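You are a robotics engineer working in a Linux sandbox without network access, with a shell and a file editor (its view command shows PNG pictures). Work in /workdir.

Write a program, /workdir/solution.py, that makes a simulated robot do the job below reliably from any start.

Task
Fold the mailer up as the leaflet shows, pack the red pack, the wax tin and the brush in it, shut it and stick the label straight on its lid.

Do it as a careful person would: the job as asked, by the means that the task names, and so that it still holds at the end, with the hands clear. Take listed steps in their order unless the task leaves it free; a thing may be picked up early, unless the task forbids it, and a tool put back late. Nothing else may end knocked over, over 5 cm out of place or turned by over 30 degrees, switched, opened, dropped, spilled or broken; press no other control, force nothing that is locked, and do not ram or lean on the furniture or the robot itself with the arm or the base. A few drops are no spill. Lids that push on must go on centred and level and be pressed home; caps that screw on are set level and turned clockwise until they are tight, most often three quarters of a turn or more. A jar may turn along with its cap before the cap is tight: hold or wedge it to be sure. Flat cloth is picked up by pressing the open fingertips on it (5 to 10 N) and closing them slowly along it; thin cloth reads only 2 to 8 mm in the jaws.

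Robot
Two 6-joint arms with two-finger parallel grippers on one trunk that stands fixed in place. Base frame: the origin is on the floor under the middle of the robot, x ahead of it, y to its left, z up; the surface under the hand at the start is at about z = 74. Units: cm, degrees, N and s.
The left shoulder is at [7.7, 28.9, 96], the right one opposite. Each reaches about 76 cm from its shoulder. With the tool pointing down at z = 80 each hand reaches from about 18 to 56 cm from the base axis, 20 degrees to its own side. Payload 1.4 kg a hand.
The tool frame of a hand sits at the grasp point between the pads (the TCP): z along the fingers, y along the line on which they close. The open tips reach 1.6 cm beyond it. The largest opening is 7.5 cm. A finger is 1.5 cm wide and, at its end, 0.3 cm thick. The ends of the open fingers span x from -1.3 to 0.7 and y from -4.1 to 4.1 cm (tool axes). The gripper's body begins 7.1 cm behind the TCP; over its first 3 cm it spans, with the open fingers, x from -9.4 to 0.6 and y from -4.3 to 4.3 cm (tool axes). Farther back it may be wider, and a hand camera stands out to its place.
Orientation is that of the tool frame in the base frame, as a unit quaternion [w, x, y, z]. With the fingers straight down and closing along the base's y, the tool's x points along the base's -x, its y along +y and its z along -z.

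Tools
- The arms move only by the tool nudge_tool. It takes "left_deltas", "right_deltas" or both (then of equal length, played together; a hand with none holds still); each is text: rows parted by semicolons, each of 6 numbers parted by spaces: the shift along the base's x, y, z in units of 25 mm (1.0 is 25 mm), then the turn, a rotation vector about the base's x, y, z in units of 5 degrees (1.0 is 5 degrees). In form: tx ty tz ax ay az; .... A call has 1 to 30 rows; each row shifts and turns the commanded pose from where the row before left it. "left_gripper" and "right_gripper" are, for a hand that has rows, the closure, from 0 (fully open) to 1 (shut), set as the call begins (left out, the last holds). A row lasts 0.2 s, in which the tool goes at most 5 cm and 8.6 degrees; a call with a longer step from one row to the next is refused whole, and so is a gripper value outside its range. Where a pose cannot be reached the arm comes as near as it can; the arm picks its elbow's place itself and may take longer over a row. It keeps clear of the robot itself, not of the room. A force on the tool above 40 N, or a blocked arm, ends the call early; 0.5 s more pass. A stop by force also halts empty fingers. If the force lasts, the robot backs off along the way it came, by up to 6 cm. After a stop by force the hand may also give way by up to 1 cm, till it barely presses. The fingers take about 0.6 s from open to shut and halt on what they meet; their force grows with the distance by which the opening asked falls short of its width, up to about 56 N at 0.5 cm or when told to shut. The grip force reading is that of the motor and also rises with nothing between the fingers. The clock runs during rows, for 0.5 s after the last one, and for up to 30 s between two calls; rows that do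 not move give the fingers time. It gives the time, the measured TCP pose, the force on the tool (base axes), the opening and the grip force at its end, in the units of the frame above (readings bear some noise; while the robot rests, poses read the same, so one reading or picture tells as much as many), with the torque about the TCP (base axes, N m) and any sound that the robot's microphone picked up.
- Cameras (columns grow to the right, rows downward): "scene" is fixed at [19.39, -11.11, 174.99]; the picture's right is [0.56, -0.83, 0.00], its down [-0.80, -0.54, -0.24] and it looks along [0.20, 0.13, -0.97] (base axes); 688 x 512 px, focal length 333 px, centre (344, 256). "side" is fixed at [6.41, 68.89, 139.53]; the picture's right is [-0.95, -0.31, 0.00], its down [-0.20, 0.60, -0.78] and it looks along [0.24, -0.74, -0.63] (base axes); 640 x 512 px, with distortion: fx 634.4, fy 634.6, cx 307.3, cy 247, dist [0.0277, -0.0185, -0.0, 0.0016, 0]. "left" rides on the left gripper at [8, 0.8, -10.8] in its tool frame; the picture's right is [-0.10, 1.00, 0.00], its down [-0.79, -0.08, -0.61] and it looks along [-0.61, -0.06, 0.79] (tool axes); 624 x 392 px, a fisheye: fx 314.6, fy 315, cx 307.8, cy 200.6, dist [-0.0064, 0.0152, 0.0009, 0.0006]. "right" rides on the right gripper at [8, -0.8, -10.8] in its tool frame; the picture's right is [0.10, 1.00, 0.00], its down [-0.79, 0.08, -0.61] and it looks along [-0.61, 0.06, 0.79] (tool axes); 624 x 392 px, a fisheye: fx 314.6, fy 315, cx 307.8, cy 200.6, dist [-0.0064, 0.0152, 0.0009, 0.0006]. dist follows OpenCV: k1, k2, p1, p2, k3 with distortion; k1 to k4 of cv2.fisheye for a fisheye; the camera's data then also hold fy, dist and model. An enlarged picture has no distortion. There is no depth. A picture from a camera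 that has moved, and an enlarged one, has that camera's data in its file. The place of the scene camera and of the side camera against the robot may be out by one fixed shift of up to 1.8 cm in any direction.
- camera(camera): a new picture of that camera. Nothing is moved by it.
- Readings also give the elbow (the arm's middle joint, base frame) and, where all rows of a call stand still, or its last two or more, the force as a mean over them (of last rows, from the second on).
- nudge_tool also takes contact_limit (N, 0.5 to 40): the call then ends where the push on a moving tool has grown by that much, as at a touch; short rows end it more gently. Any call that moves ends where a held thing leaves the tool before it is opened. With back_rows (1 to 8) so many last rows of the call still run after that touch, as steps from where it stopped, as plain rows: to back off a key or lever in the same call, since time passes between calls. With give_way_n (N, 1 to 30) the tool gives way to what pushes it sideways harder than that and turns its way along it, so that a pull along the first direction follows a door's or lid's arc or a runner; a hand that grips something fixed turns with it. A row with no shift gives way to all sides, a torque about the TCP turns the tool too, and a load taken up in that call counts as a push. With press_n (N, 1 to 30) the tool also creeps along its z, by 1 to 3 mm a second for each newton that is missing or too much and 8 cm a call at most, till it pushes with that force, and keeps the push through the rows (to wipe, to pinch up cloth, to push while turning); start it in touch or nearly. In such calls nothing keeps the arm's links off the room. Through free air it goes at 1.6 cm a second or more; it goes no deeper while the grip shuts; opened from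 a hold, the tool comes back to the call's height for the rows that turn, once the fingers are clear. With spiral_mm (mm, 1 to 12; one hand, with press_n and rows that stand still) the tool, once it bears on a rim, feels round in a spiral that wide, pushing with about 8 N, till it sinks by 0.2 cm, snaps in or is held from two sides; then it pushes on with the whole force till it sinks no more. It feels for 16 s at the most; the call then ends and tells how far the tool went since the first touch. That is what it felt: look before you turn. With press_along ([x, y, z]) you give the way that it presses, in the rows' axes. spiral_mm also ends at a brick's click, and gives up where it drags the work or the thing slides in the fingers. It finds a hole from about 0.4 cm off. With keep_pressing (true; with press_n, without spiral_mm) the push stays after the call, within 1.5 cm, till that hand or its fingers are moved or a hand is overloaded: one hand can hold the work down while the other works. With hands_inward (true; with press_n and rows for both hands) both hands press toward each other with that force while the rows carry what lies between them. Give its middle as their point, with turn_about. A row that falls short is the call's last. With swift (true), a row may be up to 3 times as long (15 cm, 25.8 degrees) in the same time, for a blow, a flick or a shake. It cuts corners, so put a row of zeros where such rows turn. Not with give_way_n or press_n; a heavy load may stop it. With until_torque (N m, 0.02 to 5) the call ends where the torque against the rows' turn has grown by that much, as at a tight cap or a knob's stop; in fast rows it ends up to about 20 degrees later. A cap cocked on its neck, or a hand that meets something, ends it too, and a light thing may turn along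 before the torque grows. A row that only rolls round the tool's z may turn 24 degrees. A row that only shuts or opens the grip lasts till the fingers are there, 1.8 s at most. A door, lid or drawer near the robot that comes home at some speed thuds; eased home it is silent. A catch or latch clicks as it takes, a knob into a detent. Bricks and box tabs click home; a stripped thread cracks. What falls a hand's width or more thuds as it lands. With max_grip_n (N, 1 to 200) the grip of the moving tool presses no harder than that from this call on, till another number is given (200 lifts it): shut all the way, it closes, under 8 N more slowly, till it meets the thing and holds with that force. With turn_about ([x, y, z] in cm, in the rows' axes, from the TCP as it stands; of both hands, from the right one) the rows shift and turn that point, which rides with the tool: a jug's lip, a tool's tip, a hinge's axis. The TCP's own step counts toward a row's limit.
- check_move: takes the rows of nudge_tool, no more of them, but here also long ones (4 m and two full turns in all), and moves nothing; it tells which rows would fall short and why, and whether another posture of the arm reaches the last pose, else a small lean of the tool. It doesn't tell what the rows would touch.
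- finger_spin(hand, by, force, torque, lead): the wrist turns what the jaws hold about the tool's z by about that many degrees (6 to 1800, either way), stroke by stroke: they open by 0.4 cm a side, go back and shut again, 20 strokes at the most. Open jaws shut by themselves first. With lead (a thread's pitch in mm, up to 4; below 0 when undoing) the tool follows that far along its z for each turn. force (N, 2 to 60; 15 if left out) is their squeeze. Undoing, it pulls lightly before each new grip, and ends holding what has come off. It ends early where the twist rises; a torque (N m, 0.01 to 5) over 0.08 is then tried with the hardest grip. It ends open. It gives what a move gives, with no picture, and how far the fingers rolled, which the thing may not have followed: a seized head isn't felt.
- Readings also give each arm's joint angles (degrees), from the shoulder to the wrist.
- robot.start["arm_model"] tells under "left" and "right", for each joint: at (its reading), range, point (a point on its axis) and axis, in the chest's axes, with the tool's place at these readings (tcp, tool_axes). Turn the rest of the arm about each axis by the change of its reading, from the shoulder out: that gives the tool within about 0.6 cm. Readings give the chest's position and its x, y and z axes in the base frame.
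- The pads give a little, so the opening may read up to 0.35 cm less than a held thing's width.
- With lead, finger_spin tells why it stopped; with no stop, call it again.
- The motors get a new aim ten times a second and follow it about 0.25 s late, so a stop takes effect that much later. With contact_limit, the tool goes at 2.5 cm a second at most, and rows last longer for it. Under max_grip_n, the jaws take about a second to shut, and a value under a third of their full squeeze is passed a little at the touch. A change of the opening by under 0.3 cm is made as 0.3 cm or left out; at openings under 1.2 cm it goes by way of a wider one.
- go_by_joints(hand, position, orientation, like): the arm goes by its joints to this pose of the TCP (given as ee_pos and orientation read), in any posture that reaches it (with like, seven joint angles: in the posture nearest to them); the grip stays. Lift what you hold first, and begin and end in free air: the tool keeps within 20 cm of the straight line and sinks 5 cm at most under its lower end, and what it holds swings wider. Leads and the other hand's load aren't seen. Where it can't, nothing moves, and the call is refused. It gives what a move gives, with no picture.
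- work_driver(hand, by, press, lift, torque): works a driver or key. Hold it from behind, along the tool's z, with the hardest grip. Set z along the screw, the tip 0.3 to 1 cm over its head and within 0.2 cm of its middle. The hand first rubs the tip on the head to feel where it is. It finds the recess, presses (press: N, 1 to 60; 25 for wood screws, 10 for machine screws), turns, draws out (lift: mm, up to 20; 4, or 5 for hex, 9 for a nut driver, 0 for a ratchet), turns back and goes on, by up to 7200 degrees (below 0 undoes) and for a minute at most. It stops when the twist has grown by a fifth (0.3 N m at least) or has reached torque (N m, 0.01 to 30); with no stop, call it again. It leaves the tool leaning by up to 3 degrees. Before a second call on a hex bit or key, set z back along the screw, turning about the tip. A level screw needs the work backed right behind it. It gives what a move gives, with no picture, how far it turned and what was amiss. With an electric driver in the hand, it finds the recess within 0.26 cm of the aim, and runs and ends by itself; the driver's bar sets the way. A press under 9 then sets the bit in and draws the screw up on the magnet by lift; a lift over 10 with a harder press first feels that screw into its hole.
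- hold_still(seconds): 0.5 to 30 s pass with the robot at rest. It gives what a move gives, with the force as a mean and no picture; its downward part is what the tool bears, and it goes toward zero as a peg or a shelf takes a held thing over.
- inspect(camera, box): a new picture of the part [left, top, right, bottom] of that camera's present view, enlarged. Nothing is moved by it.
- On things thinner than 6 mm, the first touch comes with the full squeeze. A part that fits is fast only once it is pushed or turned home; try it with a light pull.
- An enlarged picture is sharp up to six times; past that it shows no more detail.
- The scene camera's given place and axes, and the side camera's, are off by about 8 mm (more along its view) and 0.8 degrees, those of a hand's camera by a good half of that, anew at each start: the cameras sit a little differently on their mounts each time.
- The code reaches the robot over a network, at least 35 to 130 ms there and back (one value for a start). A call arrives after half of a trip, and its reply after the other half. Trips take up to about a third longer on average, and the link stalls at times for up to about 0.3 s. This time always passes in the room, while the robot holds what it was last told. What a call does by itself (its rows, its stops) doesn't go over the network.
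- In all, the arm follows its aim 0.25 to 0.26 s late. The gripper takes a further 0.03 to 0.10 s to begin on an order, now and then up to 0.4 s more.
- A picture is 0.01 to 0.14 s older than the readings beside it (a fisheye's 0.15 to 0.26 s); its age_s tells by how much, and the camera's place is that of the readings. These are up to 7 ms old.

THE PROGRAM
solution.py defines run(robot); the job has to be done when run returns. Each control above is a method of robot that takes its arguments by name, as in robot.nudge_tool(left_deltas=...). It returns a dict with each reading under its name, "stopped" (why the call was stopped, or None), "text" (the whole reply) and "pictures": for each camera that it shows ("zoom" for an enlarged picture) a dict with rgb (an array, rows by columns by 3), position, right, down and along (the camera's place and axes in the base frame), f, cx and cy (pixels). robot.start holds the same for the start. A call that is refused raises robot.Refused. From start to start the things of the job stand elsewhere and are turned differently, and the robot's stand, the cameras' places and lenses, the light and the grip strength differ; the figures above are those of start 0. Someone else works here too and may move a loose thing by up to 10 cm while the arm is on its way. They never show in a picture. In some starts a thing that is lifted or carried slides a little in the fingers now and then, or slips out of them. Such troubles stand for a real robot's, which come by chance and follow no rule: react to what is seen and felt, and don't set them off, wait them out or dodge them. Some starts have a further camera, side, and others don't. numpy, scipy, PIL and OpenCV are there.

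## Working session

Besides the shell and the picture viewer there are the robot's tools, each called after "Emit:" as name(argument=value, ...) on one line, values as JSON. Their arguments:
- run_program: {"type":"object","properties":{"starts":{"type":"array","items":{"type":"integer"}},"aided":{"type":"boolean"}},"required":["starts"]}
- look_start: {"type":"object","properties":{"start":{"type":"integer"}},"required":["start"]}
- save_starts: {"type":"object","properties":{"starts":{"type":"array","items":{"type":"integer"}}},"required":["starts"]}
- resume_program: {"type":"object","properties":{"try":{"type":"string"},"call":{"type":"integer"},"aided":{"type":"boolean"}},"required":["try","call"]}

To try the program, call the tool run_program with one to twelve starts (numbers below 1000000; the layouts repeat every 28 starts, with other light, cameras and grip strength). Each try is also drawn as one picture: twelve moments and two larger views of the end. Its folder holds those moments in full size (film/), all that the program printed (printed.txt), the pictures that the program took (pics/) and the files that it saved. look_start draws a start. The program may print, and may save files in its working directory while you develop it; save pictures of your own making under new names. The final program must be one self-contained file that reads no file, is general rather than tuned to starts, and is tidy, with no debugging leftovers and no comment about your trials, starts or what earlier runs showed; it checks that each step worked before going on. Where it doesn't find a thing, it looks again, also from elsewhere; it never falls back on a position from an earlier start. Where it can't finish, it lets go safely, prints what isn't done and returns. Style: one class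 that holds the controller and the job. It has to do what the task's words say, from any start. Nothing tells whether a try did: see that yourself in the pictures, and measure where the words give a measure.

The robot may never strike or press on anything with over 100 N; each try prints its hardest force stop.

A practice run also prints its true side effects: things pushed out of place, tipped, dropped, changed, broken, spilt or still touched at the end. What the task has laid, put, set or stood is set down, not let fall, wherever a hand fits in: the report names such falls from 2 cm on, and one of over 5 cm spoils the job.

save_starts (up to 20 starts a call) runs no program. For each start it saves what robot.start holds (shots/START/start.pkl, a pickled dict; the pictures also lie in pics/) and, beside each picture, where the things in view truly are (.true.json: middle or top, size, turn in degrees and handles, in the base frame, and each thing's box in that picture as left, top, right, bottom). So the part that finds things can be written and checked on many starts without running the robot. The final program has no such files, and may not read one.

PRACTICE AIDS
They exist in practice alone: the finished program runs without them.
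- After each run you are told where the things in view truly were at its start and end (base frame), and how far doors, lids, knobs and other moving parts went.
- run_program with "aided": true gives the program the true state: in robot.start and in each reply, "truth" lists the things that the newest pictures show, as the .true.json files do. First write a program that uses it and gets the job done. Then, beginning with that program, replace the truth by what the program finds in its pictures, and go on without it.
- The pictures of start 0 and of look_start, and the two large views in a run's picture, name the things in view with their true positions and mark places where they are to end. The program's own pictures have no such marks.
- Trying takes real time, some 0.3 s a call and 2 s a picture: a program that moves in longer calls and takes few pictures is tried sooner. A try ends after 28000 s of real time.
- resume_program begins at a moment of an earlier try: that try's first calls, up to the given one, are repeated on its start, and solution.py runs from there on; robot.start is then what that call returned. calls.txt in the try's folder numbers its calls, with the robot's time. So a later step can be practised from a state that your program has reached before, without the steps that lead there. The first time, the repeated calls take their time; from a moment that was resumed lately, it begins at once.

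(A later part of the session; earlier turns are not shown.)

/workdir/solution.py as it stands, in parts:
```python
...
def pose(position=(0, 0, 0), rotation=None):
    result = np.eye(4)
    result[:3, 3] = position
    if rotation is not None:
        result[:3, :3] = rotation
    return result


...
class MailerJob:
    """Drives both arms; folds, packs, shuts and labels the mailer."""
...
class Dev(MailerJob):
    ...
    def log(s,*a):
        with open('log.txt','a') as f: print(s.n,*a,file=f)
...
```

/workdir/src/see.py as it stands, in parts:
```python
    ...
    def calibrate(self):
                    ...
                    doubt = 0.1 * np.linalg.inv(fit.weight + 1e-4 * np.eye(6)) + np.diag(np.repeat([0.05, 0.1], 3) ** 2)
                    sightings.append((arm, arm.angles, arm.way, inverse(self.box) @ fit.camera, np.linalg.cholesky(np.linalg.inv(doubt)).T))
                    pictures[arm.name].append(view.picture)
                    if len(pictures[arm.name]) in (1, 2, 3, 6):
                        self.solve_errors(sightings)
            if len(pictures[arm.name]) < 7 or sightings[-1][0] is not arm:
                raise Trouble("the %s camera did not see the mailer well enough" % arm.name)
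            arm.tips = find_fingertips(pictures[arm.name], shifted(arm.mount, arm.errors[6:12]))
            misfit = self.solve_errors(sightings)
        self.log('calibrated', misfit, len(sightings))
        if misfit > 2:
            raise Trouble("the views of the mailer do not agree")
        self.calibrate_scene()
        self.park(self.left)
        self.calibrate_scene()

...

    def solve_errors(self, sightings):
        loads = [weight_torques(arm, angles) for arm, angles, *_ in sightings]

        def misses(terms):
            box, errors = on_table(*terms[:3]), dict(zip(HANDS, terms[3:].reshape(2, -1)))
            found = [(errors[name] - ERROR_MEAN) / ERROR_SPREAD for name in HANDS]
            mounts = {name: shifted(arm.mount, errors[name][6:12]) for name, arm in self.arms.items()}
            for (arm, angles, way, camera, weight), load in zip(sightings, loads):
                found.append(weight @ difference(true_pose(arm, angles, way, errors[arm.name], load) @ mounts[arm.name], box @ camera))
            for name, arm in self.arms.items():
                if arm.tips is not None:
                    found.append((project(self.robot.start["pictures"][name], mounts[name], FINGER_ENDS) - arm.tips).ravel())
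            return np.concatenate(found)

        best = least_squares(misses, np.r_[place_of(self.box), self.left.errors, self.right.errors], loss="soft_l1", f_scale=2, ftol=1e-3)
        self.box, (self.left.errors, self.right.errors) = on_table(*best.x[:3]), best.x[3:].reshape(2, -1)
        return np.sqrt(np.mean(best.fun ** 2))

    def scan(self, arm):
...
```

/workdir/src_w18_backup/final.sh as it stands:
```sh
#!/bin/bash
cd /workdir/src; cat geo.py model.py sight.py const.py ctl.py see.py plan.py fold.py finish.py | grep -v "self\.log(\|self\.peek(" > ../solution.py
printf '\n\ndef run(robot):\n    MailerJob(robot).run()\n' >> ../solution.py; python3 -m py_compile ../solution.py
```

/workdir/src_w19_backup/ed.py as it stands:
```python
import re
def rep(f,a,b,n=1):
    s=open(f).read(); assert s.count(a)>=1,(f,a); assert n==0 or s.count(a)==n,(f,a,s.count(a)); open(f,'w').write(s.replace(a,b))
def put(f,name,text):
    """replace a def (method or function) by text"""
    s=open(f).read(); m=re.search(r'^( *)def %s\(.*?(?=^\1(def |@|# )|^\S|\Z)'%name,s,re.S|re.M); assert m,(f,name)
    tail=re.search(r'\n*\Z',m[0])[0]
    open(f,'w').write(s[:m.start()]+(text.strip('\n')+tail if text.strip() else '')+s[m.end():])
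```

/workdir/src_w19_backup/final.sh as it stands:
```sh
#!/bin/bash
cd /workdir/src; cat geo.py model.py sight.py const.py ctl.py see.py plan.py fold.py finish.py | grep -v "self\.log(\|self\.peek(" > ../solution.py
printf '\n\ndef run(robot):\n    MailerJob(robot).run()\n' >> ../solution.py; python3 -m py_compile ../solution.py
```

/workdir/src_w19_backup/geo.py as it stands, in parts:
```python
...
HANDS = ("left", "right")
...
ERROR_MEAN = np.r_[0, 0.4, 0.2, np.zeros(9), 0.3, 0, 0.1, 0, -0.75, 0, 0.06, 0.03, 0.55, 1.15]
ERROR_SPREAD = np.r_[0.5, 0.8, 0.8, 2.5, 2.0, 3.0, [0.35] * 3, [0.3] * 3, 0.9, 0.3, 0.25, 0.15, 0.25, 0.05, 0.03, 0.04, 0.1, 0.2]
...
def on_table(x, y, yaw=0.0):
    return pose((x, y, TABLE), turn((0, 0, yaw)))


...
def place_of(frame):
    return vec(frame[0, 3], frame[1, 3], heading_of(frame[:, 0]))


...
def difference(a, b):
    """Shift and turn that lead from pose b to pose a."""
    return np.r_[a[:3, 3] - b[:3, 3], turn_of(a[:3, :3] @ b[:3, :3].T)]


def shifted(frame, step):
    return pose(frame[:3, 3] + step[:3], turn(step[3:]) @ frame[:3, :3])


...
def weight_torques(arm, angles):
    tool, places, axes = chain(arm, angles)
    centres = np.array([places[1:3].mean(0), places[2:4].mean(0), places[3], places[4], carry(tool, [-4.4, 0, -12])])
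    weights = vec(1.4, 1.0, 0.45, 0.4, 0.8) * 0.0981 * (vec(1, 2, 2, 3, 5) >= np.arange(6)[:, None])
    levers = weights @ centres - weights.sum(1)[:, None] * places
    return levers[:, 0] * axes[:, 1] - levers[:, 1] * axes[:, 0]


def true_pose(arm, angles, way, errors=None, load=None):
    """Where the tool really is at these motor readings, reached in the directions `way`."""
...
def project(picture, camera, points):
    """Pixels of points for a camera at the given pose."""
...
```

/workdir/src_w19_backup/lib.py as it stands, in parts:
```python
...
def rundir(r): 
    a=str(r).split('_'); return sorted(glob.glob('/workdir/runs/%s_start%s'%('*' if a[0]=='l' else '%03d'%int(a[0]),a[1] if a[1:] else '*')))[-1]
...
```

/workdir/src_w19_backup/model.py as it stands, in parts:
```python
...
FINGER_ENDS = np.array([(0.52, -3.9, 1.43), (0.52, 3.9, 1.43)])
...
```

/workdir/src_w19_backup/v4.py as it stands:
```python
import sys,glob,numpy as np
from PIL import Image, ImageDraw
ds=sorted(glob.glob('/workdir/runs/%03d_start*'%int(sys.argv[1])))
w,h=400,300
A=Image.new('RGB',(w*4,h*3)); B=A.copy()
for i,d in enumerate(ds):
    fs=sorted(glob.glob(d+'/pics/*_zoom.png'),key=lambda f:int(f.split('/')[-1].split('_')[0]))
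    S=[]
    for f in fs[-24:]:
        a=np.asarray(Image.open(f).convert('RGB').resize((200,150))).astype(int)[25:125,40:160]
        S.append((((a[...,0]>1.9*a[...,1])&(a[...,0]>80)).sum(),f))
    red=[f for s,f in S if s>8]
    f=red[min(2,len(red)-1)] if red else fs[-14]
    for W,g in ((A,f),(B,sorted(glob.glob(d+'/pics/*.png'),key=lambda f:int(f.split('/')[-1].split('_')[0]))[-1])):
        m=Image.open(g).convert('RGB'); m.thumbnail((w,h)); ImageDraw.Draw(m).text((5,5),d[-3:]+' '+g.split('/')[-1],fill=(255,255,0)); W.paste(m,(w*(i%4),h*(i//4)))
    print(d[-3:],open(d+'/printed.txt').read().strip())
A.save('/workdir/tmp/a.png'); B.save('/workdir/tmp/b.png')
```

Emit:
run_program(starts=[296,286])

```text
start 296: the program ran to its end; ended at 117 s after 61 calls; force stops 0; side effects: none; picture: runs/164_start296/film.png
truly, at the start (base frame, cm): mailer middle [37.0, -2.8, 74.1], turned -85.0 degrees; red pack middle [53.8, -33.6, 74.8], turned -20.0 degrees; mailer inside top [37.4, -2.7, 74.3], turned -85.0 degrees; wax tin middle [41.9, -31.0, 74.8], turned -118.0 degrees; brush middle [43.6, -39.8, 74.9], turned 23.0 degrees; label middle [43.7, 33.6, 81.5], turned -69.0 degrees; mailer left front ear middle [27.3, 8.4, 74.1], turned to -0.0 degrees (shut 90.0, open 0.0); mailer right inner wall middle [38.7, -22.6, 74.1], turned to 0.0 degrees (shut 90.0, open 0.0); mailer right wall top middle [38.4, -19.2, 74.1], turned to 0.0 degrees (shut 90.0, open 0.0); mailer front wall middle [28.2, -3.6, 74.1], turned to 0.0 degrees (shut 90.0, open 0.0); mailer left outer wall middle [35.8, 10.2, 74.1], turned to -0.0 degrees (shut 90.0, open 0.0); mailer right outer wall middle [38.1, -15.7, 74.1], turned to -0.0 degrees (shut 90.0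, open 0.0); mailer left wall top middle [35.5, 13.6, 74.1], turned to 0.0 degrees (shut 90.0, open 0.0); mailer right front ear middle [29.4, -15.5, 74.1], turned to -0.0 degrees (shut 90.0, open 0.0); mailer left inner wall middle [35.2, 17.1, 74.1], turned to 0.0 degrees (shut 90.0, open 0.0); mailer right back ear middle [46.7, -14.0, 74.1], turned to 0.0 degrees (shut 90.0, open 0.0)
truly, at the end (base frame, cm): mailer middle [37.0, -2.8, 74.1], turned -85.0 degrees; red pack middle [53.8, -33.6, 74.8], turned -20.0 degrees; mailer inside top [37.4, -2.7, 74.3], turned -85.0 degrees; wax tin middle [41.9, -31.0, 74.8], turned -118.0 degrees; brush middle [43.6, -39.8, 74.9], turned 23.0 degrees; label middle [43.7, 33.6, 81.5], turned -69.0 degrees; mailer left outer wall middle [35.8, 10.2, 74.1], turned to -0.0 degrees (shut 90.0, open 0.0); mailer left back ear middle [44.5, 9.9, 74.1], turned to 0.0 degrees (shut 90.0, open 0.0); mailer left wall top middle [35.5, 13.6, 74.1], turned to 0.0 degrees (shut 90.0, open 0.0); mailer back wall middle [45.8, -2.0, 74.1], turned to -0.0 degrees (shut 90.0, open 0.0); mailer left front ear middle [27.3, 8.4, 74.1], turned to -0.0 degrees (shut 90.0, open 0.0); mailer left inner wall middle [35.2, 17.1, 74.1], turned to 0.0 degrees (shut 90.0, open 0.0); mailer front wall middle [28.2, -3.6, 74.1], turned to 0.0 degrees (shut 90.0, open 0.0); mailer left lid wing middle [53.4, 9.7, 74.1], turned to 0.0 degrees (shut 90.0, open 0.0); mailer lid middle [54.4, -1.2, 74.1], turned to -0.0 degrees (shut 90.0, open 0.0); mailer right back ear middle [46.7, -14.0, 74.1], turned to 0.0 degrees (shut 90.0, open 0.0)
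truly, parts that move: mailer left front ear turns from 90 (shut) to 0 (open) degrees: -0 at the start, -0 to -0 on the way, -0 at the end; mailer right inner wall turns from 90 (shut) to 0 (open) degrees: 0 at the start, 0 to 0 on the way, 0 at the end; mailer right wall top turns from 90 (shut) to 0 (open) degrees: 0 at the start, 0 to 0 on the way, 0 at the end; mailer front wall turns from 90 (shut) to 0 (open) degrees: 0 at the start, 0 to 0 on the way, 0 at the end; mailer left outer wall turns from 90 (shut) to 0 (open) degrees: -0 at the start, -0 to -0 on the way, -0 at the end; mailer right outer wall turns from 90 (shut) to 0 (open) degrees: -0 at the start, -0 to -0 on the way, -0 at the end; mailer left wall top turns from 90 (shut) to 0 (open) degrees: 0 at the start, 0 to 0 on the way, 0 at the end; mailer right front ear turns from 90 (shut) to 0 (open) degrees: -0 at the start, -0 to -0 on the way, -0 at the end
FAILED Trouble('the views of the mailer do not agree') [('go', 2277), ('calibrate', 2246), ('calibrate', 1079)]
{'nudge_tool': 57.1, 'camera': 20.4, 'go_by_joints': 0.4, 'tr': 1} 12

start 286: the program ran to its end; ended at 107 s after 57 calls; force stops 0; side effects: none; picture: runs/164_start286/film.png
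truly, at the start (base frame, cm): mailer middle [43.1, 3.5, 74.1], turned -115.0 degrees; red pack middle [37.4, -36.6, 74.8], turned -68.0 degrees; mailer inside top [43.4, 3.3, 74.3], turned -115.0 degrees; wax tin middle [61.2, -28.1, 74.8], turned -71.0 degrees; brush middle [52.3, -29.5, 74.9], turned -58.0 degrees; label middle [54.4, 32.4, 81.5], turned -73.0 degrees; mailer right inner wall middle [34.7, -14.6, 74.1], turned to 0.0 degrees (shut 90.0, open 0.0); mailer right wall top middle [36.2, -11.5, 74.1], turned to 0.0 degrees (shut 90.0, open 0.0); mailer right outer wall middle [37.6, -8.3, 74.1], turned to -0.0 degrees (shut 90.0, open 0.0); mailer right back ear middle [45.9, -11.0, 74.1], turned to 0.0 degrees (shut 90.0, open 0.0); mailer right lid wing middle [54.3, -13.9, 74.1], turned to 0.0 degrees (shut 90.0, open 0.0); mailer right front ear middle [30.2, -3.8, 74.1], turned to -0.0 degrees (shut 90.0, open 0.0); mailer back wall middle [51.1, -0.2, 74.1], turned to -0.0 degrees (shut 90.0, open 0.0); mailer lid middle [58.9, -3.8, 74.1], turned to -0.0 degrees (shut 90.0, open 0.0); mailer front wall middle [35.1, 7.2, 74.1], turned to 0.0 degrees (shut 90.0, open 0.0); mailer left front ear middle [40.2, 18.0, 74.1], turned to -0.0 degrees (shut 90.0, open 0.0)
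truly, at the end (base frame, cm): mailer middle [43.1, 3.5, 74.1], turned -115.0 degrees; red pack middle [37.4, -36.6, 74.8], turned -68.0 degrees; mailer inside top [43.4, 3.3, 74.3], turned -115.0 degrees; wax tin middle [61.2, -28.1, 74.8], turned -71.0 degrees; brush middle [52.3, -29.5, 74.9], turned -58.0 degrees; label middle [54.4, 32.4, 81.5], turned -73.0 degrees; mailer left front ear middle [40.2, 18.0, 74.1], turned to -0.0 degrees (shut 90.0, open 0.0); label feeder middle [58.3, 33.6, 77.7], turned -73.0 degrees; mailer right inner wall middle [34.7, -14.6, 74.1], turned to 0.0 degrees (shut 90.0, open 0.0); mailer left inner wall middle [51.4, 21.6, 74.1], turned to 0.0 degrees (shut 90.0, open 0.0); mailer left wall top middle [50.0, 18.4, 74.1], turned to 0.0 degrees (shut 90.0, open 0.0); mailer right wall top middle [36.2, -11.5, 74.1], turned to 0.0 degrees (shut 90.0, open 0.0); mailer left outer wall middle [48.5, 15.3, 74.1], turned to -0.0 degrees (shut 90.0, open 0.0); mailer right back ear middle [45.9, -11.0, 74.1], turned to 0.0 degrees (shut 90.0, open 0.0); mailer right outer wall middle [37.6, -8.3, 74.1], turned to -0.0 degrees (shut 90.0, open 0.0); mailer front wall middle [35.1, 7.2, 74.1], turned to 0.0 degrees (shut 90.0, open 0.0)
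truly, parts that move: mailer right inner wall turns from 90 (shut) to 0 (open) degrees: 0 at the start, 0 to 0 on the way, 0 at the end; mailer right wall top turns from 90 (shut) to 0 (open) degrees: 0 at the start, 0 to 0 on the way, 0 at the end; mailer right outer wall turns from 90 (shut) to 0 (open) degrees: -0 at the start, -0 to -0 on the way, -0 at the end; mailer right back ear turns from 90 (shut) to 0 (open) degrees: 0 at the start, 0 to 0 on the way, 0 at the end; mailer right lid wing turns from 90 (shut) to 0 (open) degrees: 0 at the start, 0 to 0 on the way, 0 at the end; mailer right front ear turns from 90 (shut) to 0 (open) degrees: -0 at the start, -0 to -0 on the way, -0 at the end; mailer back wall turns from 90 (shut) to 0 (open) degrees: -0 at the start, -0 to -0 on the way, -0 at the end; mailer lid turns from 90 (shut) to 0 (open) degrees: -0 at the start, -0 to -0 on the way, -0 at the end
{'nudge_tool': 55.1, 'camera': 17.5, 'tr': 2} 12
```

```bash
cd /workdir/src && ./final.sh; cat ../runs/164_start296/log.txt | tr '\n' ';'; cat > t43.py <<'E'
from lib import *
def cal(r,spread=ERROR_SPREAD,ftol=1e-3,verbose=True,**k):
    S,arms,box=pickle.load(open(rundir(r)+'/cal.pkl','rb')); st=pickle.load(open(rundir(r)+'/start.pkl','rb'))
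    loads=[weight_torques(a,an) for a,an,*_ in S]
    def misses(terms):
        b, errors = on_table(*terms[:3]), dict(zip(HANDS, terms[3:].reshape(2, -1)))
        found = [(errors[name] - ERROR_MEAN) / spread for name in HANDS]
        mounts = {name: shifted(arm.mount, errors[name][6:12]) for name, arm in arms.items()}
        for (arm, angles, way, camera, weight), load in zip(S, loads):
            found.append(weight @ difference(true_pose(arm, angles, way, errors[arm.name], load) @ mounts[arm.name], b @ camera))
        for name, arm in arms.items():
            found.append((project(st["pictures"][name], mounts[name], FINGER_ENDS) - arm.tips).ravel())
        return np.concatenate(found)
    x=np.r_[place_of(box),arms['left'].errors,arms['right'].errors]
    best=least_squares(misses,x,loss='soft_l1',f_scale=2,ftol=ftol,**k)
    f=best.fun; print(r,np.sqrt(np.mean(misses(x)**2)).round(2),np.sqrt(np.mean(f**2)).round(2),best.x[:3],best.nfev)
    E=best.x[3:].reshape(2,-1); print(E)
    if verbose:
        print(f[:44].reshape(2,-1).round(1)); print(f[-8:])
        for (arm,an,way,cam,w),res in zip(S,f[44:-8].reshape(-1,6)):
            e=E[int(arm.name=='right')]
            print(arm.name[0],res.round(1),difference(true_pose(arm,an,way,e)@shifted(arm.mount,e[6:12]),on_table(*best.x[:3])@cam),an.round(),way.round())
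if __name__=='__main__':
    cal('164_296',ftol=1e-8); cal('164_286',ftol=1e-8,verbose=False)
E
python3 t43.py; sed -n 20,32p geo.py
```

```text
8 solve 1 0.41;10 solve 2 0.62;12 solve 3 0.67;19 solve 6 3.44;31 solve 12 2.83;34 solve 13 2.77;36 solve 14 2.72;38 solve 15 2.66;44 solve 18 2.52;56 solve 24 2.28;61 solve 26 2.27;61 calibrated 2.270228237829846 26;  Trouble the views of the mailer do not agree calibrate;164_296 2.27 2.27 [36.46 -3.38  4.41] 2
[[-0.58  0.91 -0.03  4.47 -4.22  3.47 -1.02 -0.33  0.84 -0.19  0.09 -0.24  1.67  0.41 -0.09 -0.04 -0.52 -0.    0.06  0.04  0.56  1.32]
 [-0.29  0.63  0.22 -1.37  0.43  3.19 -0.3  -0.02 -0.21  0.16 -0.25  0.02 -1.07 -0.41  0.33 -0.11 -0.98  0.    0.07  0.04  0.56  1.22]]
[[-1.2  0.6 -0.3  1.8 -2.1  1.2 -2.9 -1.   2.4 -0.6  0.3 -0.8  1.5  1.4 -0.7 -0.3  0.9 -0.   0.1  0.2  0.1  0.8]
 [-0.6  0.3  0.  -0.5  0.2  1.1 -0.8 -0.1 -0.6  0.5 -0.8  0.1 -1.5 -1.4  0.9 -0.7 -0.9  0.   0.4  0.2  0.1  0.3]]
[-1.04  0.55  0.05 -0.39  0.04  0.92  0.58 -0.02]
l [ 0.1 -0.3  0.1  1.3  3.1  0.3] [ 0.08 -0.09  0.06  0.2   0.39  0.03] [33. 40. 59. 81. 90. 32.] [ 1.  1. -1.  1.  1.  1.]
l [ 0.1 -0.7 -1.4 -0.9 -0.2 -0.4] [ 0.01 -0.01 -0.09 -0.11 -0.02 -0.04] [40. 42. 64. 64. 93. -0.] [ 1.  1.  1. -1.  1. -1.]
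l [-2.5 -1.9  0.9  0.  -0.7 -0.5] [-0.16 -0.12  0.05  0.01 -0.07 -0.05] [ 39.  41.  66.  65.  89. -54.] [-1. -1.  1.  1. -1. -1.]
l [24.6 13.7  0.4  1.6  0.2  4.2] [ 1.21  0.95  0.06  0.09 -0.22  0.63] [ 31.  68.  21.  82.  66. -69.] [ 1.  1. -1.  1.  1.  1.]
l [-1.2  2.8  0.7 -2.4 -0.3 -2.5] [-0.01  0.18  0.03 -0.24  0.05 -0.3 ] [ 30.  22. 101.  35.  68. -59.] [-1. -1.  1. -1.  1.  1.]
l [ 1.  -0.3  1.8  0.2  1.4 -5.5] [ 0.28 -0.    0.18  0.1   0.26 -0.65] [ 20.   9. 124.  22.  51. -65.] [-1. -1.  1. -1. -1. -1.]
l [0.7 1.4 2.1 1.6 0.5 1.2] [0.06 0.05 0.13 0.19 0.03 0.14] [ 52.  21. 109.  17. 103. -18.] [ 1.  1. -1. -1.  1.  1.]
l [-0.8 -2.8 -0.1 -1.9  1.  -2. ] [-0.02 -0.07 -0.03 -0.31  0.13 -0.24] [44. 31. 92. 32. 87. 24.] [-1.  1. -1.  1. -1.  1.]
l [ 0.5 -0.6 -0.4  0.6  0.   0.9] [ 0.02 -0.1   0.    0.13  0.02  0.12] [ 46.  25. 103.  26. 115.  38.] [ 1.  1.  1. -1.  1.  1.]
l [-1.  -0.4 -1.3 -1.9  0.1 -1.4] [-0.03  0.01 -0.13 -0.23 -0.   -0.15] [ 12.  14. 125.   8.  62.  22.] [-1. -1.  1. -1. -1. -1.]
l [ 1.6  1.4 -1.  -0.3 -1.3  0. ] [ 0.1   0.14 -0.11 -0.08 -0.16  0.  ] [ 33.  16. 117.   9.  92.  36.] [ 1.  1. -1. -1.  1.  1.]
l [-0.9 -2.1 -1.2  2.2 -1.5 -0.5] [-0.09 -0.16 -0.07  0.26 -0.19 -0.06] [28. 33. 85. 44. 94. 46.] [-1.  1. -1.  1.  1.  1.]
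r [ 0.2 -1.3  0.5 -0.2 -0.6 -0.2] [ 0.01 -0.07  0.03 -0.02 -0.07 -0.02] [26. 21. 88. 71. 90. 26.] [ 1.  1. -1. -1.  1.  1.]
r [ 1.2  0.2  0.7  0.1  2.1 -0.1] [ 0.12  0.02  0.06 -0.01  0.26 -0.01] [35. 27. 92. 58. 88. -9.] [ 1.  1.  1. -1. -1. -1.]
r [ 0.1  1.4 -0.1 -0.2 -0.8  0.2] [-0.01  0.09 -0.   -0.03 -0.08  0.02] [ 34.  26.  92.  61.  85. -60.] [-1. -1.  1.  1. -1. -1.]
r [-1.2  0.1  0.7 -0.4  1.2 -0.3] [-0.04  0.03  0.04 -0.06  0.13 -0.05] [ 29.  50.  58.  79.  72. -74.] [-1.  1. -1.  1. -1. -1.]
r [-0.  -1.1 -0.4  0.6  0.2  0.2] [ 0.01 -0.07 -0.03  0.06  0.03  0.02] [ 21.  14. 115.  41.  61. -69.] [-1. -1.  1. -1. -1.  1.]
r [-0.2 -0.2 -1.6 -0.  -0.8  0.1] [-0.02 -0.01 -0.1  -0.   -0.08  0.01] [  7.   4. 131.  39.  44. -83.] [-1. -1.  1. -1. -1. -1.]
r [-0.1 -0.1 -0.5 -0.  -0.7 -1. ] [-0.02  0.01 -0.04 -0.01 -0.09 -0.11] [ 47.   7. 129.  17.  97. -21.] [ 1.  1.  1. -1.  1.  1.]
r [-0.3  0.8 -0.4  0.9  1.1  1.6] [ 0.    0.   -0.02  0.13  0.13  0.18] [ 39.  18. 113.  31.  80.  19.] [-1.  1. -1. -1. -1.  1.]
r [-0.1 -0.6  0.7 -0.4  0.4 -1. ] [-0.01  0.03  0.06 -0.09  0.06 -0.13] [ 40.  11. 123.  23. 108.  33.] [ 1.  1.  1. -1.  1.  1.]
r [-0.3 -0.4 -0.3  0.1 -0.6  0.3] [-0.01 -0.02 -0.03  0.01 -0.07  0.04] [ -1.  11. 132.  21.  53.   7.] [-1.  1.  1. -1. -1. -1.]
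r [-0.3  0.2  0.7 -0.3  0.7 -1.6] [-0.03  0.08  0.07 -0.08  0.09 -0.19] [ 24.   4. 132.  12.  82.  29.] [ 1.  1.  1. -1.  1.  1.]
r [ 0.9  1.2 -0.4 -0.7 -1.4  0.9] [ 0.03  0.07 -0.04 -0.06 -0.17  0.1 ] [ 20.  23. 103.  43.  87.  38.] [-1.  1. -1.  1.  1.  1.]
l [ 1.9  1.1 -0.6  0.4  0.3  2.5] [ 0.11  0.04 -0.02  0.07  0.02  0.26] [45. 35. 76. 58. 95.  0.] [ 1.  1. -1. -1.  1.  1.]
l [-2.9 -1.   0.7 -2.2 -0.6 -0.7] [-0.17 -0.02  0.02 -0.27 -0.07 -0.08] [ 43.  34.  79.  59.  90. -51.] [-1. -1.  1.  1. -1. -1.]
164_286 0.93 0.93 [ 42.41   3.61 -24.76] 2
[[ 0.56  0.39  0.1   0.62  1.9  -2.16  0.24  0.13 -0.47 -0.06  0.11  0.18 -0.3  -0.29  0.16 -0.03 -0.86 -0.    0.06  0.03  0.55  1.16]
 [ 0.26  0.83 -0.5   4.15  1.25  1.01 -0.1   0.21 -0.01  0.14  0.23  0.07  0.9   0.29 -0.05  0.06 -0.86 -0.    0.06  0.03  0.56  1.24]]
from scipy.spatial.transform import Rotation

HANDS = ("left", "right")
TABLE = 74.0
JOINTS = [0, 1, 3, 4, 5, 6]
# Degrees by which a joint trails its command, its play, and its servo gain in N m per degree.
FRICTION = np.array([0.3, 1.18, 0.85, 0.78, 0.68, 0.6])
DROOP = np.array([0.0, -0.25, -0.1, -0.1, -0.05, 0.0])
PLAY = np.array([0.22, 0.06, 0.02, 0.05, 0.05, 0.06])
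GAIN = np.radians([80.0, 80.0, 80.0, 10.0, 10.0, 10.0])
# Error terms of an arm: joint zeros, camera mount (shift, turn), stand (shift, turn), sag of joints 2 to 5.
ERROR_MEAN = np.r_[0, 0.4, 0.2, np.zeros(9), 0.3, 0, 0.1, 0, -0.75, 0, 0.06, 0.03, 0.55, 1.15]
ERROR_SPREAD = np.r_[0.5, 0.8, 0.8, 2.5, 2.0, 3.0, [0.35] * 3, [0.3] * 3, 0.9, 0.3, 0.25, 0.15, 0.25, 0.05, 0.03, 0.04, 0.1, 0.2]
```

```bash
cd /workdir/src && cat > p_.py <<'E'
from ed import *
rep('see.py','''            misfit = self.solve_errors(sightings)
        self.log('calibrated', misfit, len(sightings))
        if misfit > 2:
''','''            misfits = self.solve_errors(sightings)
            if misfits[:-1].max() > 10:
                del sightings[misfits[:-1].argmax()]
                misfits = self.solve_errors(sightings)
        self.log('calibrated', misfits, len(sightings))
        if np.sqrt(np.mean(misfits ** 2)) > 5.5:
''')
rep('see.py','''    def solve_errors(self, sightings):
''','''    def solve_errors(self, sightings):
        """Fit the mailer's place and the arms' errors to the sightings; gives how far each of these is then off."""
''')
rep('see.py','''        return np.sqrt(np.mean(best.fun ** 2))
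''','''        return np.linalg.norm(best.fun[2 * len(ERROR_MEAN):][:6 * len(sightings)].reshape(-1, 6), axis=1)
''')
E
python3 p_.py && ./final.sh && cat > t44.py <<'E'
import pickle,sys,numpy as np
from types import SimpleNamespace
sys.path.insert(0,'/workdir'); import solution as S
np.set_printoptions(precision=1,suppress=True,linewidth=200)
for r in ('164_start296','164_start286'):
  for moved in (0,2,14):
    st=pickle.load(open(f'/workdir/runs/{r}/start.pkl','rb')); j=S.MailerJob(SimpleNamespace(start=st))
    sg,j.arms,j.box=pickle.load(open(f'/workdir/runs/{r}/cal.pkl','rb')); j.left,j.right=j.arms.values()
    for i in range(len(sg)-moved,len(sg)): a=list(sg[i]); a[3]=S.pose((0,3,0))@a[3]; sg[i]=tuple(a)
    m=j.solve_errors(sg)
    if m[:-1].max()>10:
        del sg[m[:-1].argmax()]; m=j.solve_errors(sg)
    print(r,'moved views',moved,len(sg),round(np.sqrt(np.mean(m**2)),2),m if not moved else '')
E
python3 t44.py; python3 -m pyflakes ../solution.py 2>&1 | head; cp ../solution.py ../final_v8.py; diff ../final_v7.py ../final_v8.py; python3 v4.py 163
```

```text
164_start296 moved views 0 25 2.87 [3.5 1.5 2.6 4.9 5.8 3.9 3.7 1.7 2.9 2.8 3.7 1.6 2.5 1.6 1.9 1.3 1.8 1.3 2.3 1.5 0.9 2.  2.3 3.9 3.2]
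164_start296 moved views 2 25 12.28 
164_start296 moved views 14 25 12.25 
164_start286 moved views 0 24 2.5 [1.8 3.9 2.6 1.2 1.8 2.3 3.3 1.4 1.7 1.6 1.2 2.8 3.3 1.7 2.  1.7 1.6 3.9 1.3 2.4 1.3 2.2 5.4 2.5]
164_start286 moved views 2 23 11.17 
164_start286 moved views 14 23 14.62 
python3.13: No module named pyflakes
1074,1075c1074,1078
<             misfit = self.solve_errors(sightings)
<         if misfit > 2:
---
>             misfits = self.solve_errors(sightings)
>             if misfits[:-1].max() > 10:
>                 del sightings[misfits[:-1].argmax()]
>                 misfits = self.solve_errors(sightings)
>         if np.sqrt(np.mean(misfits ** 2)) > 5.5:
1089a1093
>         """Fit the mailer's place and the arms' errors to the sightings; gives how far each of these is then off."""
1105c1109
<         return np.sqrt(np.mean(best.fun ** 2))
---
>         return np.linalg.norm(best.fun[2 * len(ERROR_MEAN):][:6 * len(sightings)].reshape(-1, 6), axis=1)
287 
290 
291 
292 
293 
295 
Traceback (most recent call last):
  File "/workdir/src/v4.py", line 13, in <module>
    f=red[min(2,len(red)-1)] if red else fs[-14]
                                         ~~^^^^^
IndexError: list index out of range
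```

Emit:
run_program(starts=[296,322,328,329,330,331,334,335,336,338,339,340])

```text
start 296: the program ran to its end; ended at 1438 s after 813 calls; force stops 0; side effects: none; picture: runs/165_start296/film.png
truly, at the start (base frame, cm): mailer middle [37.0, -2.8, 74.1], turned -85.0 degrees; red pack middle [53.8, -33.6, 74.8], turned -20.0 degrees; mailer inside top [37.4, -2.7, 74.3], turned -85.0 degrees; wax tin middle [41.9, -31.0, 74.8], turned -118.0 degrees; brush middle [43.6, -39.8, 74.9], turned 23.0 degrees; label middle [43.7, 33.6, 81.5], turned -69.0 degrees; mailer left front ear middle [27.3, 8.4, 74.1], turned to -0.0 degrees (shut 90.0, open 0.0); mailer right inner wall middle [38.7, -22.6, 74.1], turned to 0.0 degrees (shut 90.0, open 0.0); mailer right wall top middle [38.4, -19.2, 74.1], turned to 0.0 degrees (shut 90.0, open 0.0); mailer front wall middle [28.2, -3.6, 74.1], turned to 0.0 degrees (shut 90.0, open 0.0); mailer left outer wall middle [35.8, 10.2, 74.1], turned to -0.0 degrees (shut 90.0, open 0.0); mailer right outer wall middle [38.1, -15.7, 74.1], turned to -0.0 degrees (shut 90.0, open 0.0); mailer left wall top middle [35.5, 13.6, 74.1], turned to 0.0 degrees (shut 90.0, open 0.0); mailer right front ear middle [29.4, -15.5, 74.1], turned to -0.0 degrees (shut 90.0, open 0.0); mailer left inner wall middle [35.2, 17.1, 74.1], turned to 0.0 degrees (shut 90.0, open 0.0); mailer right back ear middle [46.7, -14.0, 74.1], turned to 0.0 degrees (shut 90.0, open 0.0)
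truly, at the end (base frame, cm): mailer middle [41.2, -3.8, 74.1], turned -90.0 degrees; red pack middle [41.1, 1.5, 75.1], turned -88.0 degrees; wax tin middle [41.6, -3.4, 75.1], turned -116.0 degrees; brush middle [41.4, -8.7, 75.2], turned 90.0 degrees; label middle [41.3, -3.7, 80.5], turned -89.0 degrees; label feeder middle [47.5, 35.0, 77.7], turned -69.0 degrees; mailer right wall top middle [41.2, -13.4, 80.5], turned to 82.3 degrees (shut 90.0, open 0.0); mailer right front ear middle [38.0, -13.4, 77.2], turned to 89.5 degrees (shut 90.0, open 0.0); mailer right outer wall middle [41.2, -13.7, 77.3], turned to 89.6 degrees (shut 90.0, open 0.0); mailer right inner wall middle [41.2, -13.0, 77.4], turned to 97.0 degrees (shut 90.0, open 0.0); mailer right lid wing middle [41.3, -12.0, 78.0], turned to 103.2 degrees (shut 90.0, open 0.0); mailer left wall top middle [41.2, 5.7, 80.5], turned to 80.6 degrees (shut 90.0, open 0.0); mailer left front ear middle [38.0, 5.7, 77.2], turned to 89.5 degrees (shut 90.0, open 0.0); mailer lid middle [41.2, -3.8, 80.2], turned to 91.2 degrees (shut 90.0, open 0.0); mailer left outer wall middle [41.2, 6.0, 77.3], turned to 89.6 degrees (shut 90.0, open 0.0); mailer front wall middle [35.5, -3.8, 77.3], turned to 89.2 degrees (shut 90.0, open 0.0)
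truly, parts that move: mailer left front ear turns from 90 (shut) to 0 (open) degrees: -0 at the start, -43.6 to 172 on the way, 89.5 at the end; mailer right inner wall turns from 90 (shut) to 0 (open) degrees: 0 at the start, 0 to 100.8 on the way, 97 at the end; mailer right wall top turns from 90 (shut) to 0 (open) degrees: 0 at the start, 0 to 99.5 on the way, 82.3 at the end; mailer front wall turns from 90 (shut) to 0 (open) degrees: 0 at the start, 0 to 150.8 on the way, 89.2 at the end; mailer left outer wall turns from 90 (shut) to 0 (open) degrees: -0 at the start, -0 to 90.4 on the way, 89.6 at the end; mailer right outer wall turns from 90 (shut) to 0 (open) degrees: -0 at the start, -0.1 to 90.5 on the way, 89.6 at the end; mailer left wall top turns from 90 (shut) to 0 (open) degrees: 0 at the start, 0 to 99.1 on the way, 80.6 at the end; mailer right front ear turns from 90 (shut) to 0 (open) degrees: -0 at the start, -43.6 to 172 on the way, 89.5 at the end

start 322: the program ran to its end; ended at 2038 s after 1174 calls; force stops 0; side effects: none; picture: runs/165_start322/film.png
truly, at the start (base frame, cm): mailer middle [27.2, 16.4, 74.1], turned -111.0 degrees; red pack middle [52.1, -19.0, 74.8], turned 16.0 degrees; mailer inside top [27.6, 16.3, 74.3], turned -111.0 degrees; wax tin middle [34.4, -13.0, 74.8], turned -175.0 degrees; brush middle [42.8, -9.8, 74.9], turned -169.0 degrees; label middle [32.1, 49.1, 81.5], turned -57.0 degrees; mailer left outer wall middle [31.8, 28.6, 74.1], turned to -0.0 degrees (shut 90.0, open 0.0); mailer left back ear middle [39.5, 24.6, 74.1], turned to 0.0 degrees (shut 90.0, open 0.0); mailer left wall top middle [33.0, 31.9, 74.1], turned to 0.0 degrees (shut 90.0, open 0.0);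 mailer left inner wall middle [34.2, 35.1, 74.1], turned to 0.0 degrees (shut 90.0, open 0.0); mailer back wall middle [35.5, 13.3, 74.1], turned to -0.0 degrees (shut 90.0, open 0.0); mailer left front ear middle [23.3, 30.7, 74.1], turned to -0.0 degrees (shut 90.0, open 0.0); mailer left lid wing middle [47.4, 20.6, 74.1], turned to 0.0 degrees (shut 90.0, open 0.0); mailer front wall middle [19.0, 19.5, 74.1], turned to 0.0 degrees (shut 90.0, open 0.0); mailer lid middle [43.5, 10.3, 74.1], turned to -0.0 degrees (shut 90.0, open 0.0); label feeder middle [35.5, 51.2, 77.7], turned -57.0 degrees
truly, at the end (base frame, cm): mailer middle [41.2, -5.2, 74.1], turned -89.0 degrees; mailer inside top [41.6, -5.2, 74.3], turned -89.0 degrees; wax tin middle [41.0, -4.7, 75.1], turned 123.0 degrees; brush middle [41.1, -10.1, 75.2], turned 90.0 degrees; label middle [41.2, -5.2, 80.4], turned -88.0 degrees; label feeder middle [35.5, 51.2, 77.7], turned -57.0 degrees; mailer right wall top middle [41.3, -14.8, 80.5], turned to 82.7 degrees (shut 90.0, open 0.0); mailer right outer wall middle [41.3, -15.1, 77.3], turned to 89.6 degrees (shut 90.0, open 0.0); mailer right inner wall middle [41.3, -14.4, 77.4], turned to 96.6 degrees (shut 90.0, open 0.0); mailer right lid wing middle [41.4, -13.4, 78.0], turned to 103.3 degrees (shut 90.0, open 0.0); mailer right back ear middle [44.4, -14.7, 77.1], turned to 89.5 degrees (shut 90.0, open 0.0); mailer lid middle [41.2, -5.2, 80.2], turned to 91.2 degrees (shut 90.0, open 0.0); mailer front wall middle [35.5, -5.3, 77.3], turned to 89.2 degrees (shut 90.0, open 0.0); mailer tuck flap middle [35.8, -5.3, 77.2], turned to 88.4 degrees (shut 90.0, open 0.0); mailer left wall top middle [41.0, 4.3, 80.5], turned to 80.1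 degrees (shut 90.0, open 0.0); mailer left front ear middle [37.8, 4.2, 77.2], turned to 89.5 degrees (shut 90.0, open 0.0)
truly, parts that move: mailer left outer wall turns from 90 (shut) to 0 (open) degrees: -0 at the start, -0 to 90.4 on the way, 89.6 at the end; mailer left back ear turns from 90 (shut) to 0 (open) degrees: 0 at the start, 0 to 171.4 on the way, 89.5 at the end; mailer left wall top turns from 90 (shut) to 0 (open) degrees: 0 at the start, -0.1 to 98.6 on the way, 80.1 at the end; mailer left inner wall turns from 90 (shut) to 0 (open) degrees: 0 at the start, 0 to 105.2 on the way, 99.2 at the end; mailer back wall turns from 90 (shut) to 0 (open) degrees: -0 at the start, -0 to 92.4 on the way, 91.2 at the end; mailer left front ear turns from 90 (shut) to 0 (open) degrees: -0 at the start, -24.3 to 172 on the way, 89.5 at the end; mailer left lid wing turns from 90 (shut) to 0 (open) degrees: 0 at the start, 0 to 172 on the way, 98.1 at the end; mailer front wall turns from 90 (shut) to 0 (open) degrees: 0 at the start, 0 to 145.3 on the way, 89.2 at the end

start 328: the program ran to its end; ended at 1497 s after 877 calls; force stops 0; side effects: none; picture: runs/165_start328/film.png
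truly, at the start (base frame, cm): mailer middle [37.8, 13.5, 74.1], turned -96.0 degrees; red pack middle [40.6, -23.8, 74.8], turned 87.0 degrees; mailer inside top [38.2, 13.4, 74.3], turned -96.0 degrees; wax tin middle [25.3, -16.5, 74.8], turned 71.0 degrees; brush middle [52.8, -10.7, 74.9], turned 165.0 degrees; label middle [47.8, 43.6, 81.5], turned -81.0 degrees; mailer right inner wall middle [35.6, -6.3, 74.1], turned to 0.0 degrees (shut 90.0, open 0.0); mailer right wall top middle [36.0, -2.9, 74.1], turned to 0.0 degrees (shut 90.0, open 0.0); mailer front wall middle [29.0, 14.4, 74.1], turned to 0.0 degrees (shut 90.0, open 0.0); mailer left front ear middle [30.4, 26.3, 74.1], turned to -0.0 degrees (shut 90.0, open 0.0); mailer left outer wall middle [39.1, 26.4, 74.1], turned to -0.0 degrees (shut 90.0, open 0.0); mailer right outer wall middle [36.4, 0.5, 74.1], turned to -0.0 degrees (shut 90.0, open 0.0); mailer right front ear middle [27.9, 2.4, 74.1], turned to -0.0 degrees (shut 90.0, open 0.0); mailer left wall top middle [39.5, 29.8, 74.1], turned to 0.0 degrees (shut 90.0, open 0.0); mailer back wall middle [46.5, 12.5, 74.1], turned to -0.0 degrees (shut 90.0, open 0.0); mailer left back ear middle [47.7, 24.5, 74.1], turned to 0.0 degrees (shut 90.0, open 0.0)
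truly, at the end (base frame, cm): mailer middle [40.6, -4.6, 74.1], turned -88.0 degrees; red pack middle [41.1, 0.6, 75.1], turned 91.0 degrees; mailer inside top [41.0, -4.6, 74.3], turned -88.0 degrees; wax tin middle [41.6, -4.1, 75.1], turned 26.0 degrees; brush middle [41.1, -9.4, 75.2], turned 91.0 degrees; label middle [40.5, -4.8, 80.4], turned -88.0 degrees; label feeder middle [51.8, 44.3, 77.7], turned -81.0 degrees; mailer right wall top middle [40.9, -14.1, 80.5], turned to 82.1 degrees (shut 90.0, open 0.0); mailer right front ear middle [37.7, -14.3, 77.2], turned to 89.5 degrees (shut 90.0, open 0.0); mailer right outer wall middle [40.9, -14.5, 77.3], turned to 89.6 degrees (shut 90.0, open 0.0); mailer right inner wall middle [40.9, -13.8, 77.4], turned to 97.1 degrees (shut 90.0, open 0.0); mailer right lid wing middle [41.0, -12.8, 78.0], turned to 103.2 degrees (shut 90.0, open 0.0); mailer right back ear middle [44.0, -14.0, 77.1], turned to 89.5 degrees (shut 90.0, open 0.0); mailer lid middle [40.6, -4.6, 80.2], turned to 91.2 degrees (shut 90.0, open 0.0); mailer front wall middle [34.9, -4.8, 77.3], turned to 89.2 degrees (shut 90.0, open 0.0); mailer tuck flap middle [35.2, -4.8, 77.2], turned to 88.4 degrees (shut 90.0, open 0.0)
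truly, parts that move: mailer right inner wall turns from 90 (shut) to 0 (open) degrees: 0 at the start, 0 to 109.2 on the way, 97.1 at the end; mailer right wall top turns from 90 (shut) to 0 (open) degrees: 0 at the start, 0 to 99.4 on the way, 82.1 at the end; mailer front wall turns from 90 (shut) to 0 (open) degrees: 0 at the start, 0 to 146.8 on the way, 89.2 at the end; mailer left front ear turns from 90 (shut) to 0 (open) degrees: -0 at the start, -27.9 to 172 on the way, 89.5 at the end; mailer left outer wall turns from 90 (shut) to 0 (open) degrees: -0 at the start, -0 to 90.5 on the way, 89.6 at the end; mailer right outer wall turns from 90 (shut) to 0 (open) degrees: -0 at the start, -0 to 90.5 on the way, 89.6 at the end; mailer right front ear turns from 90 (shut) to 0 (open) degrees: -0 at the start, -27.9 to 172 on the way, 89.5 at the end; mailer left wall top turns from 90 (shut) to 0 (open) degrees: 0 at the start, 0 to 99.6 on the way, 80.9 at the end

start 329: the program ran to its end; ended at 1414 s after 853 calls; force stops 0; side effects: none; picture: runs/165_start329/film.png
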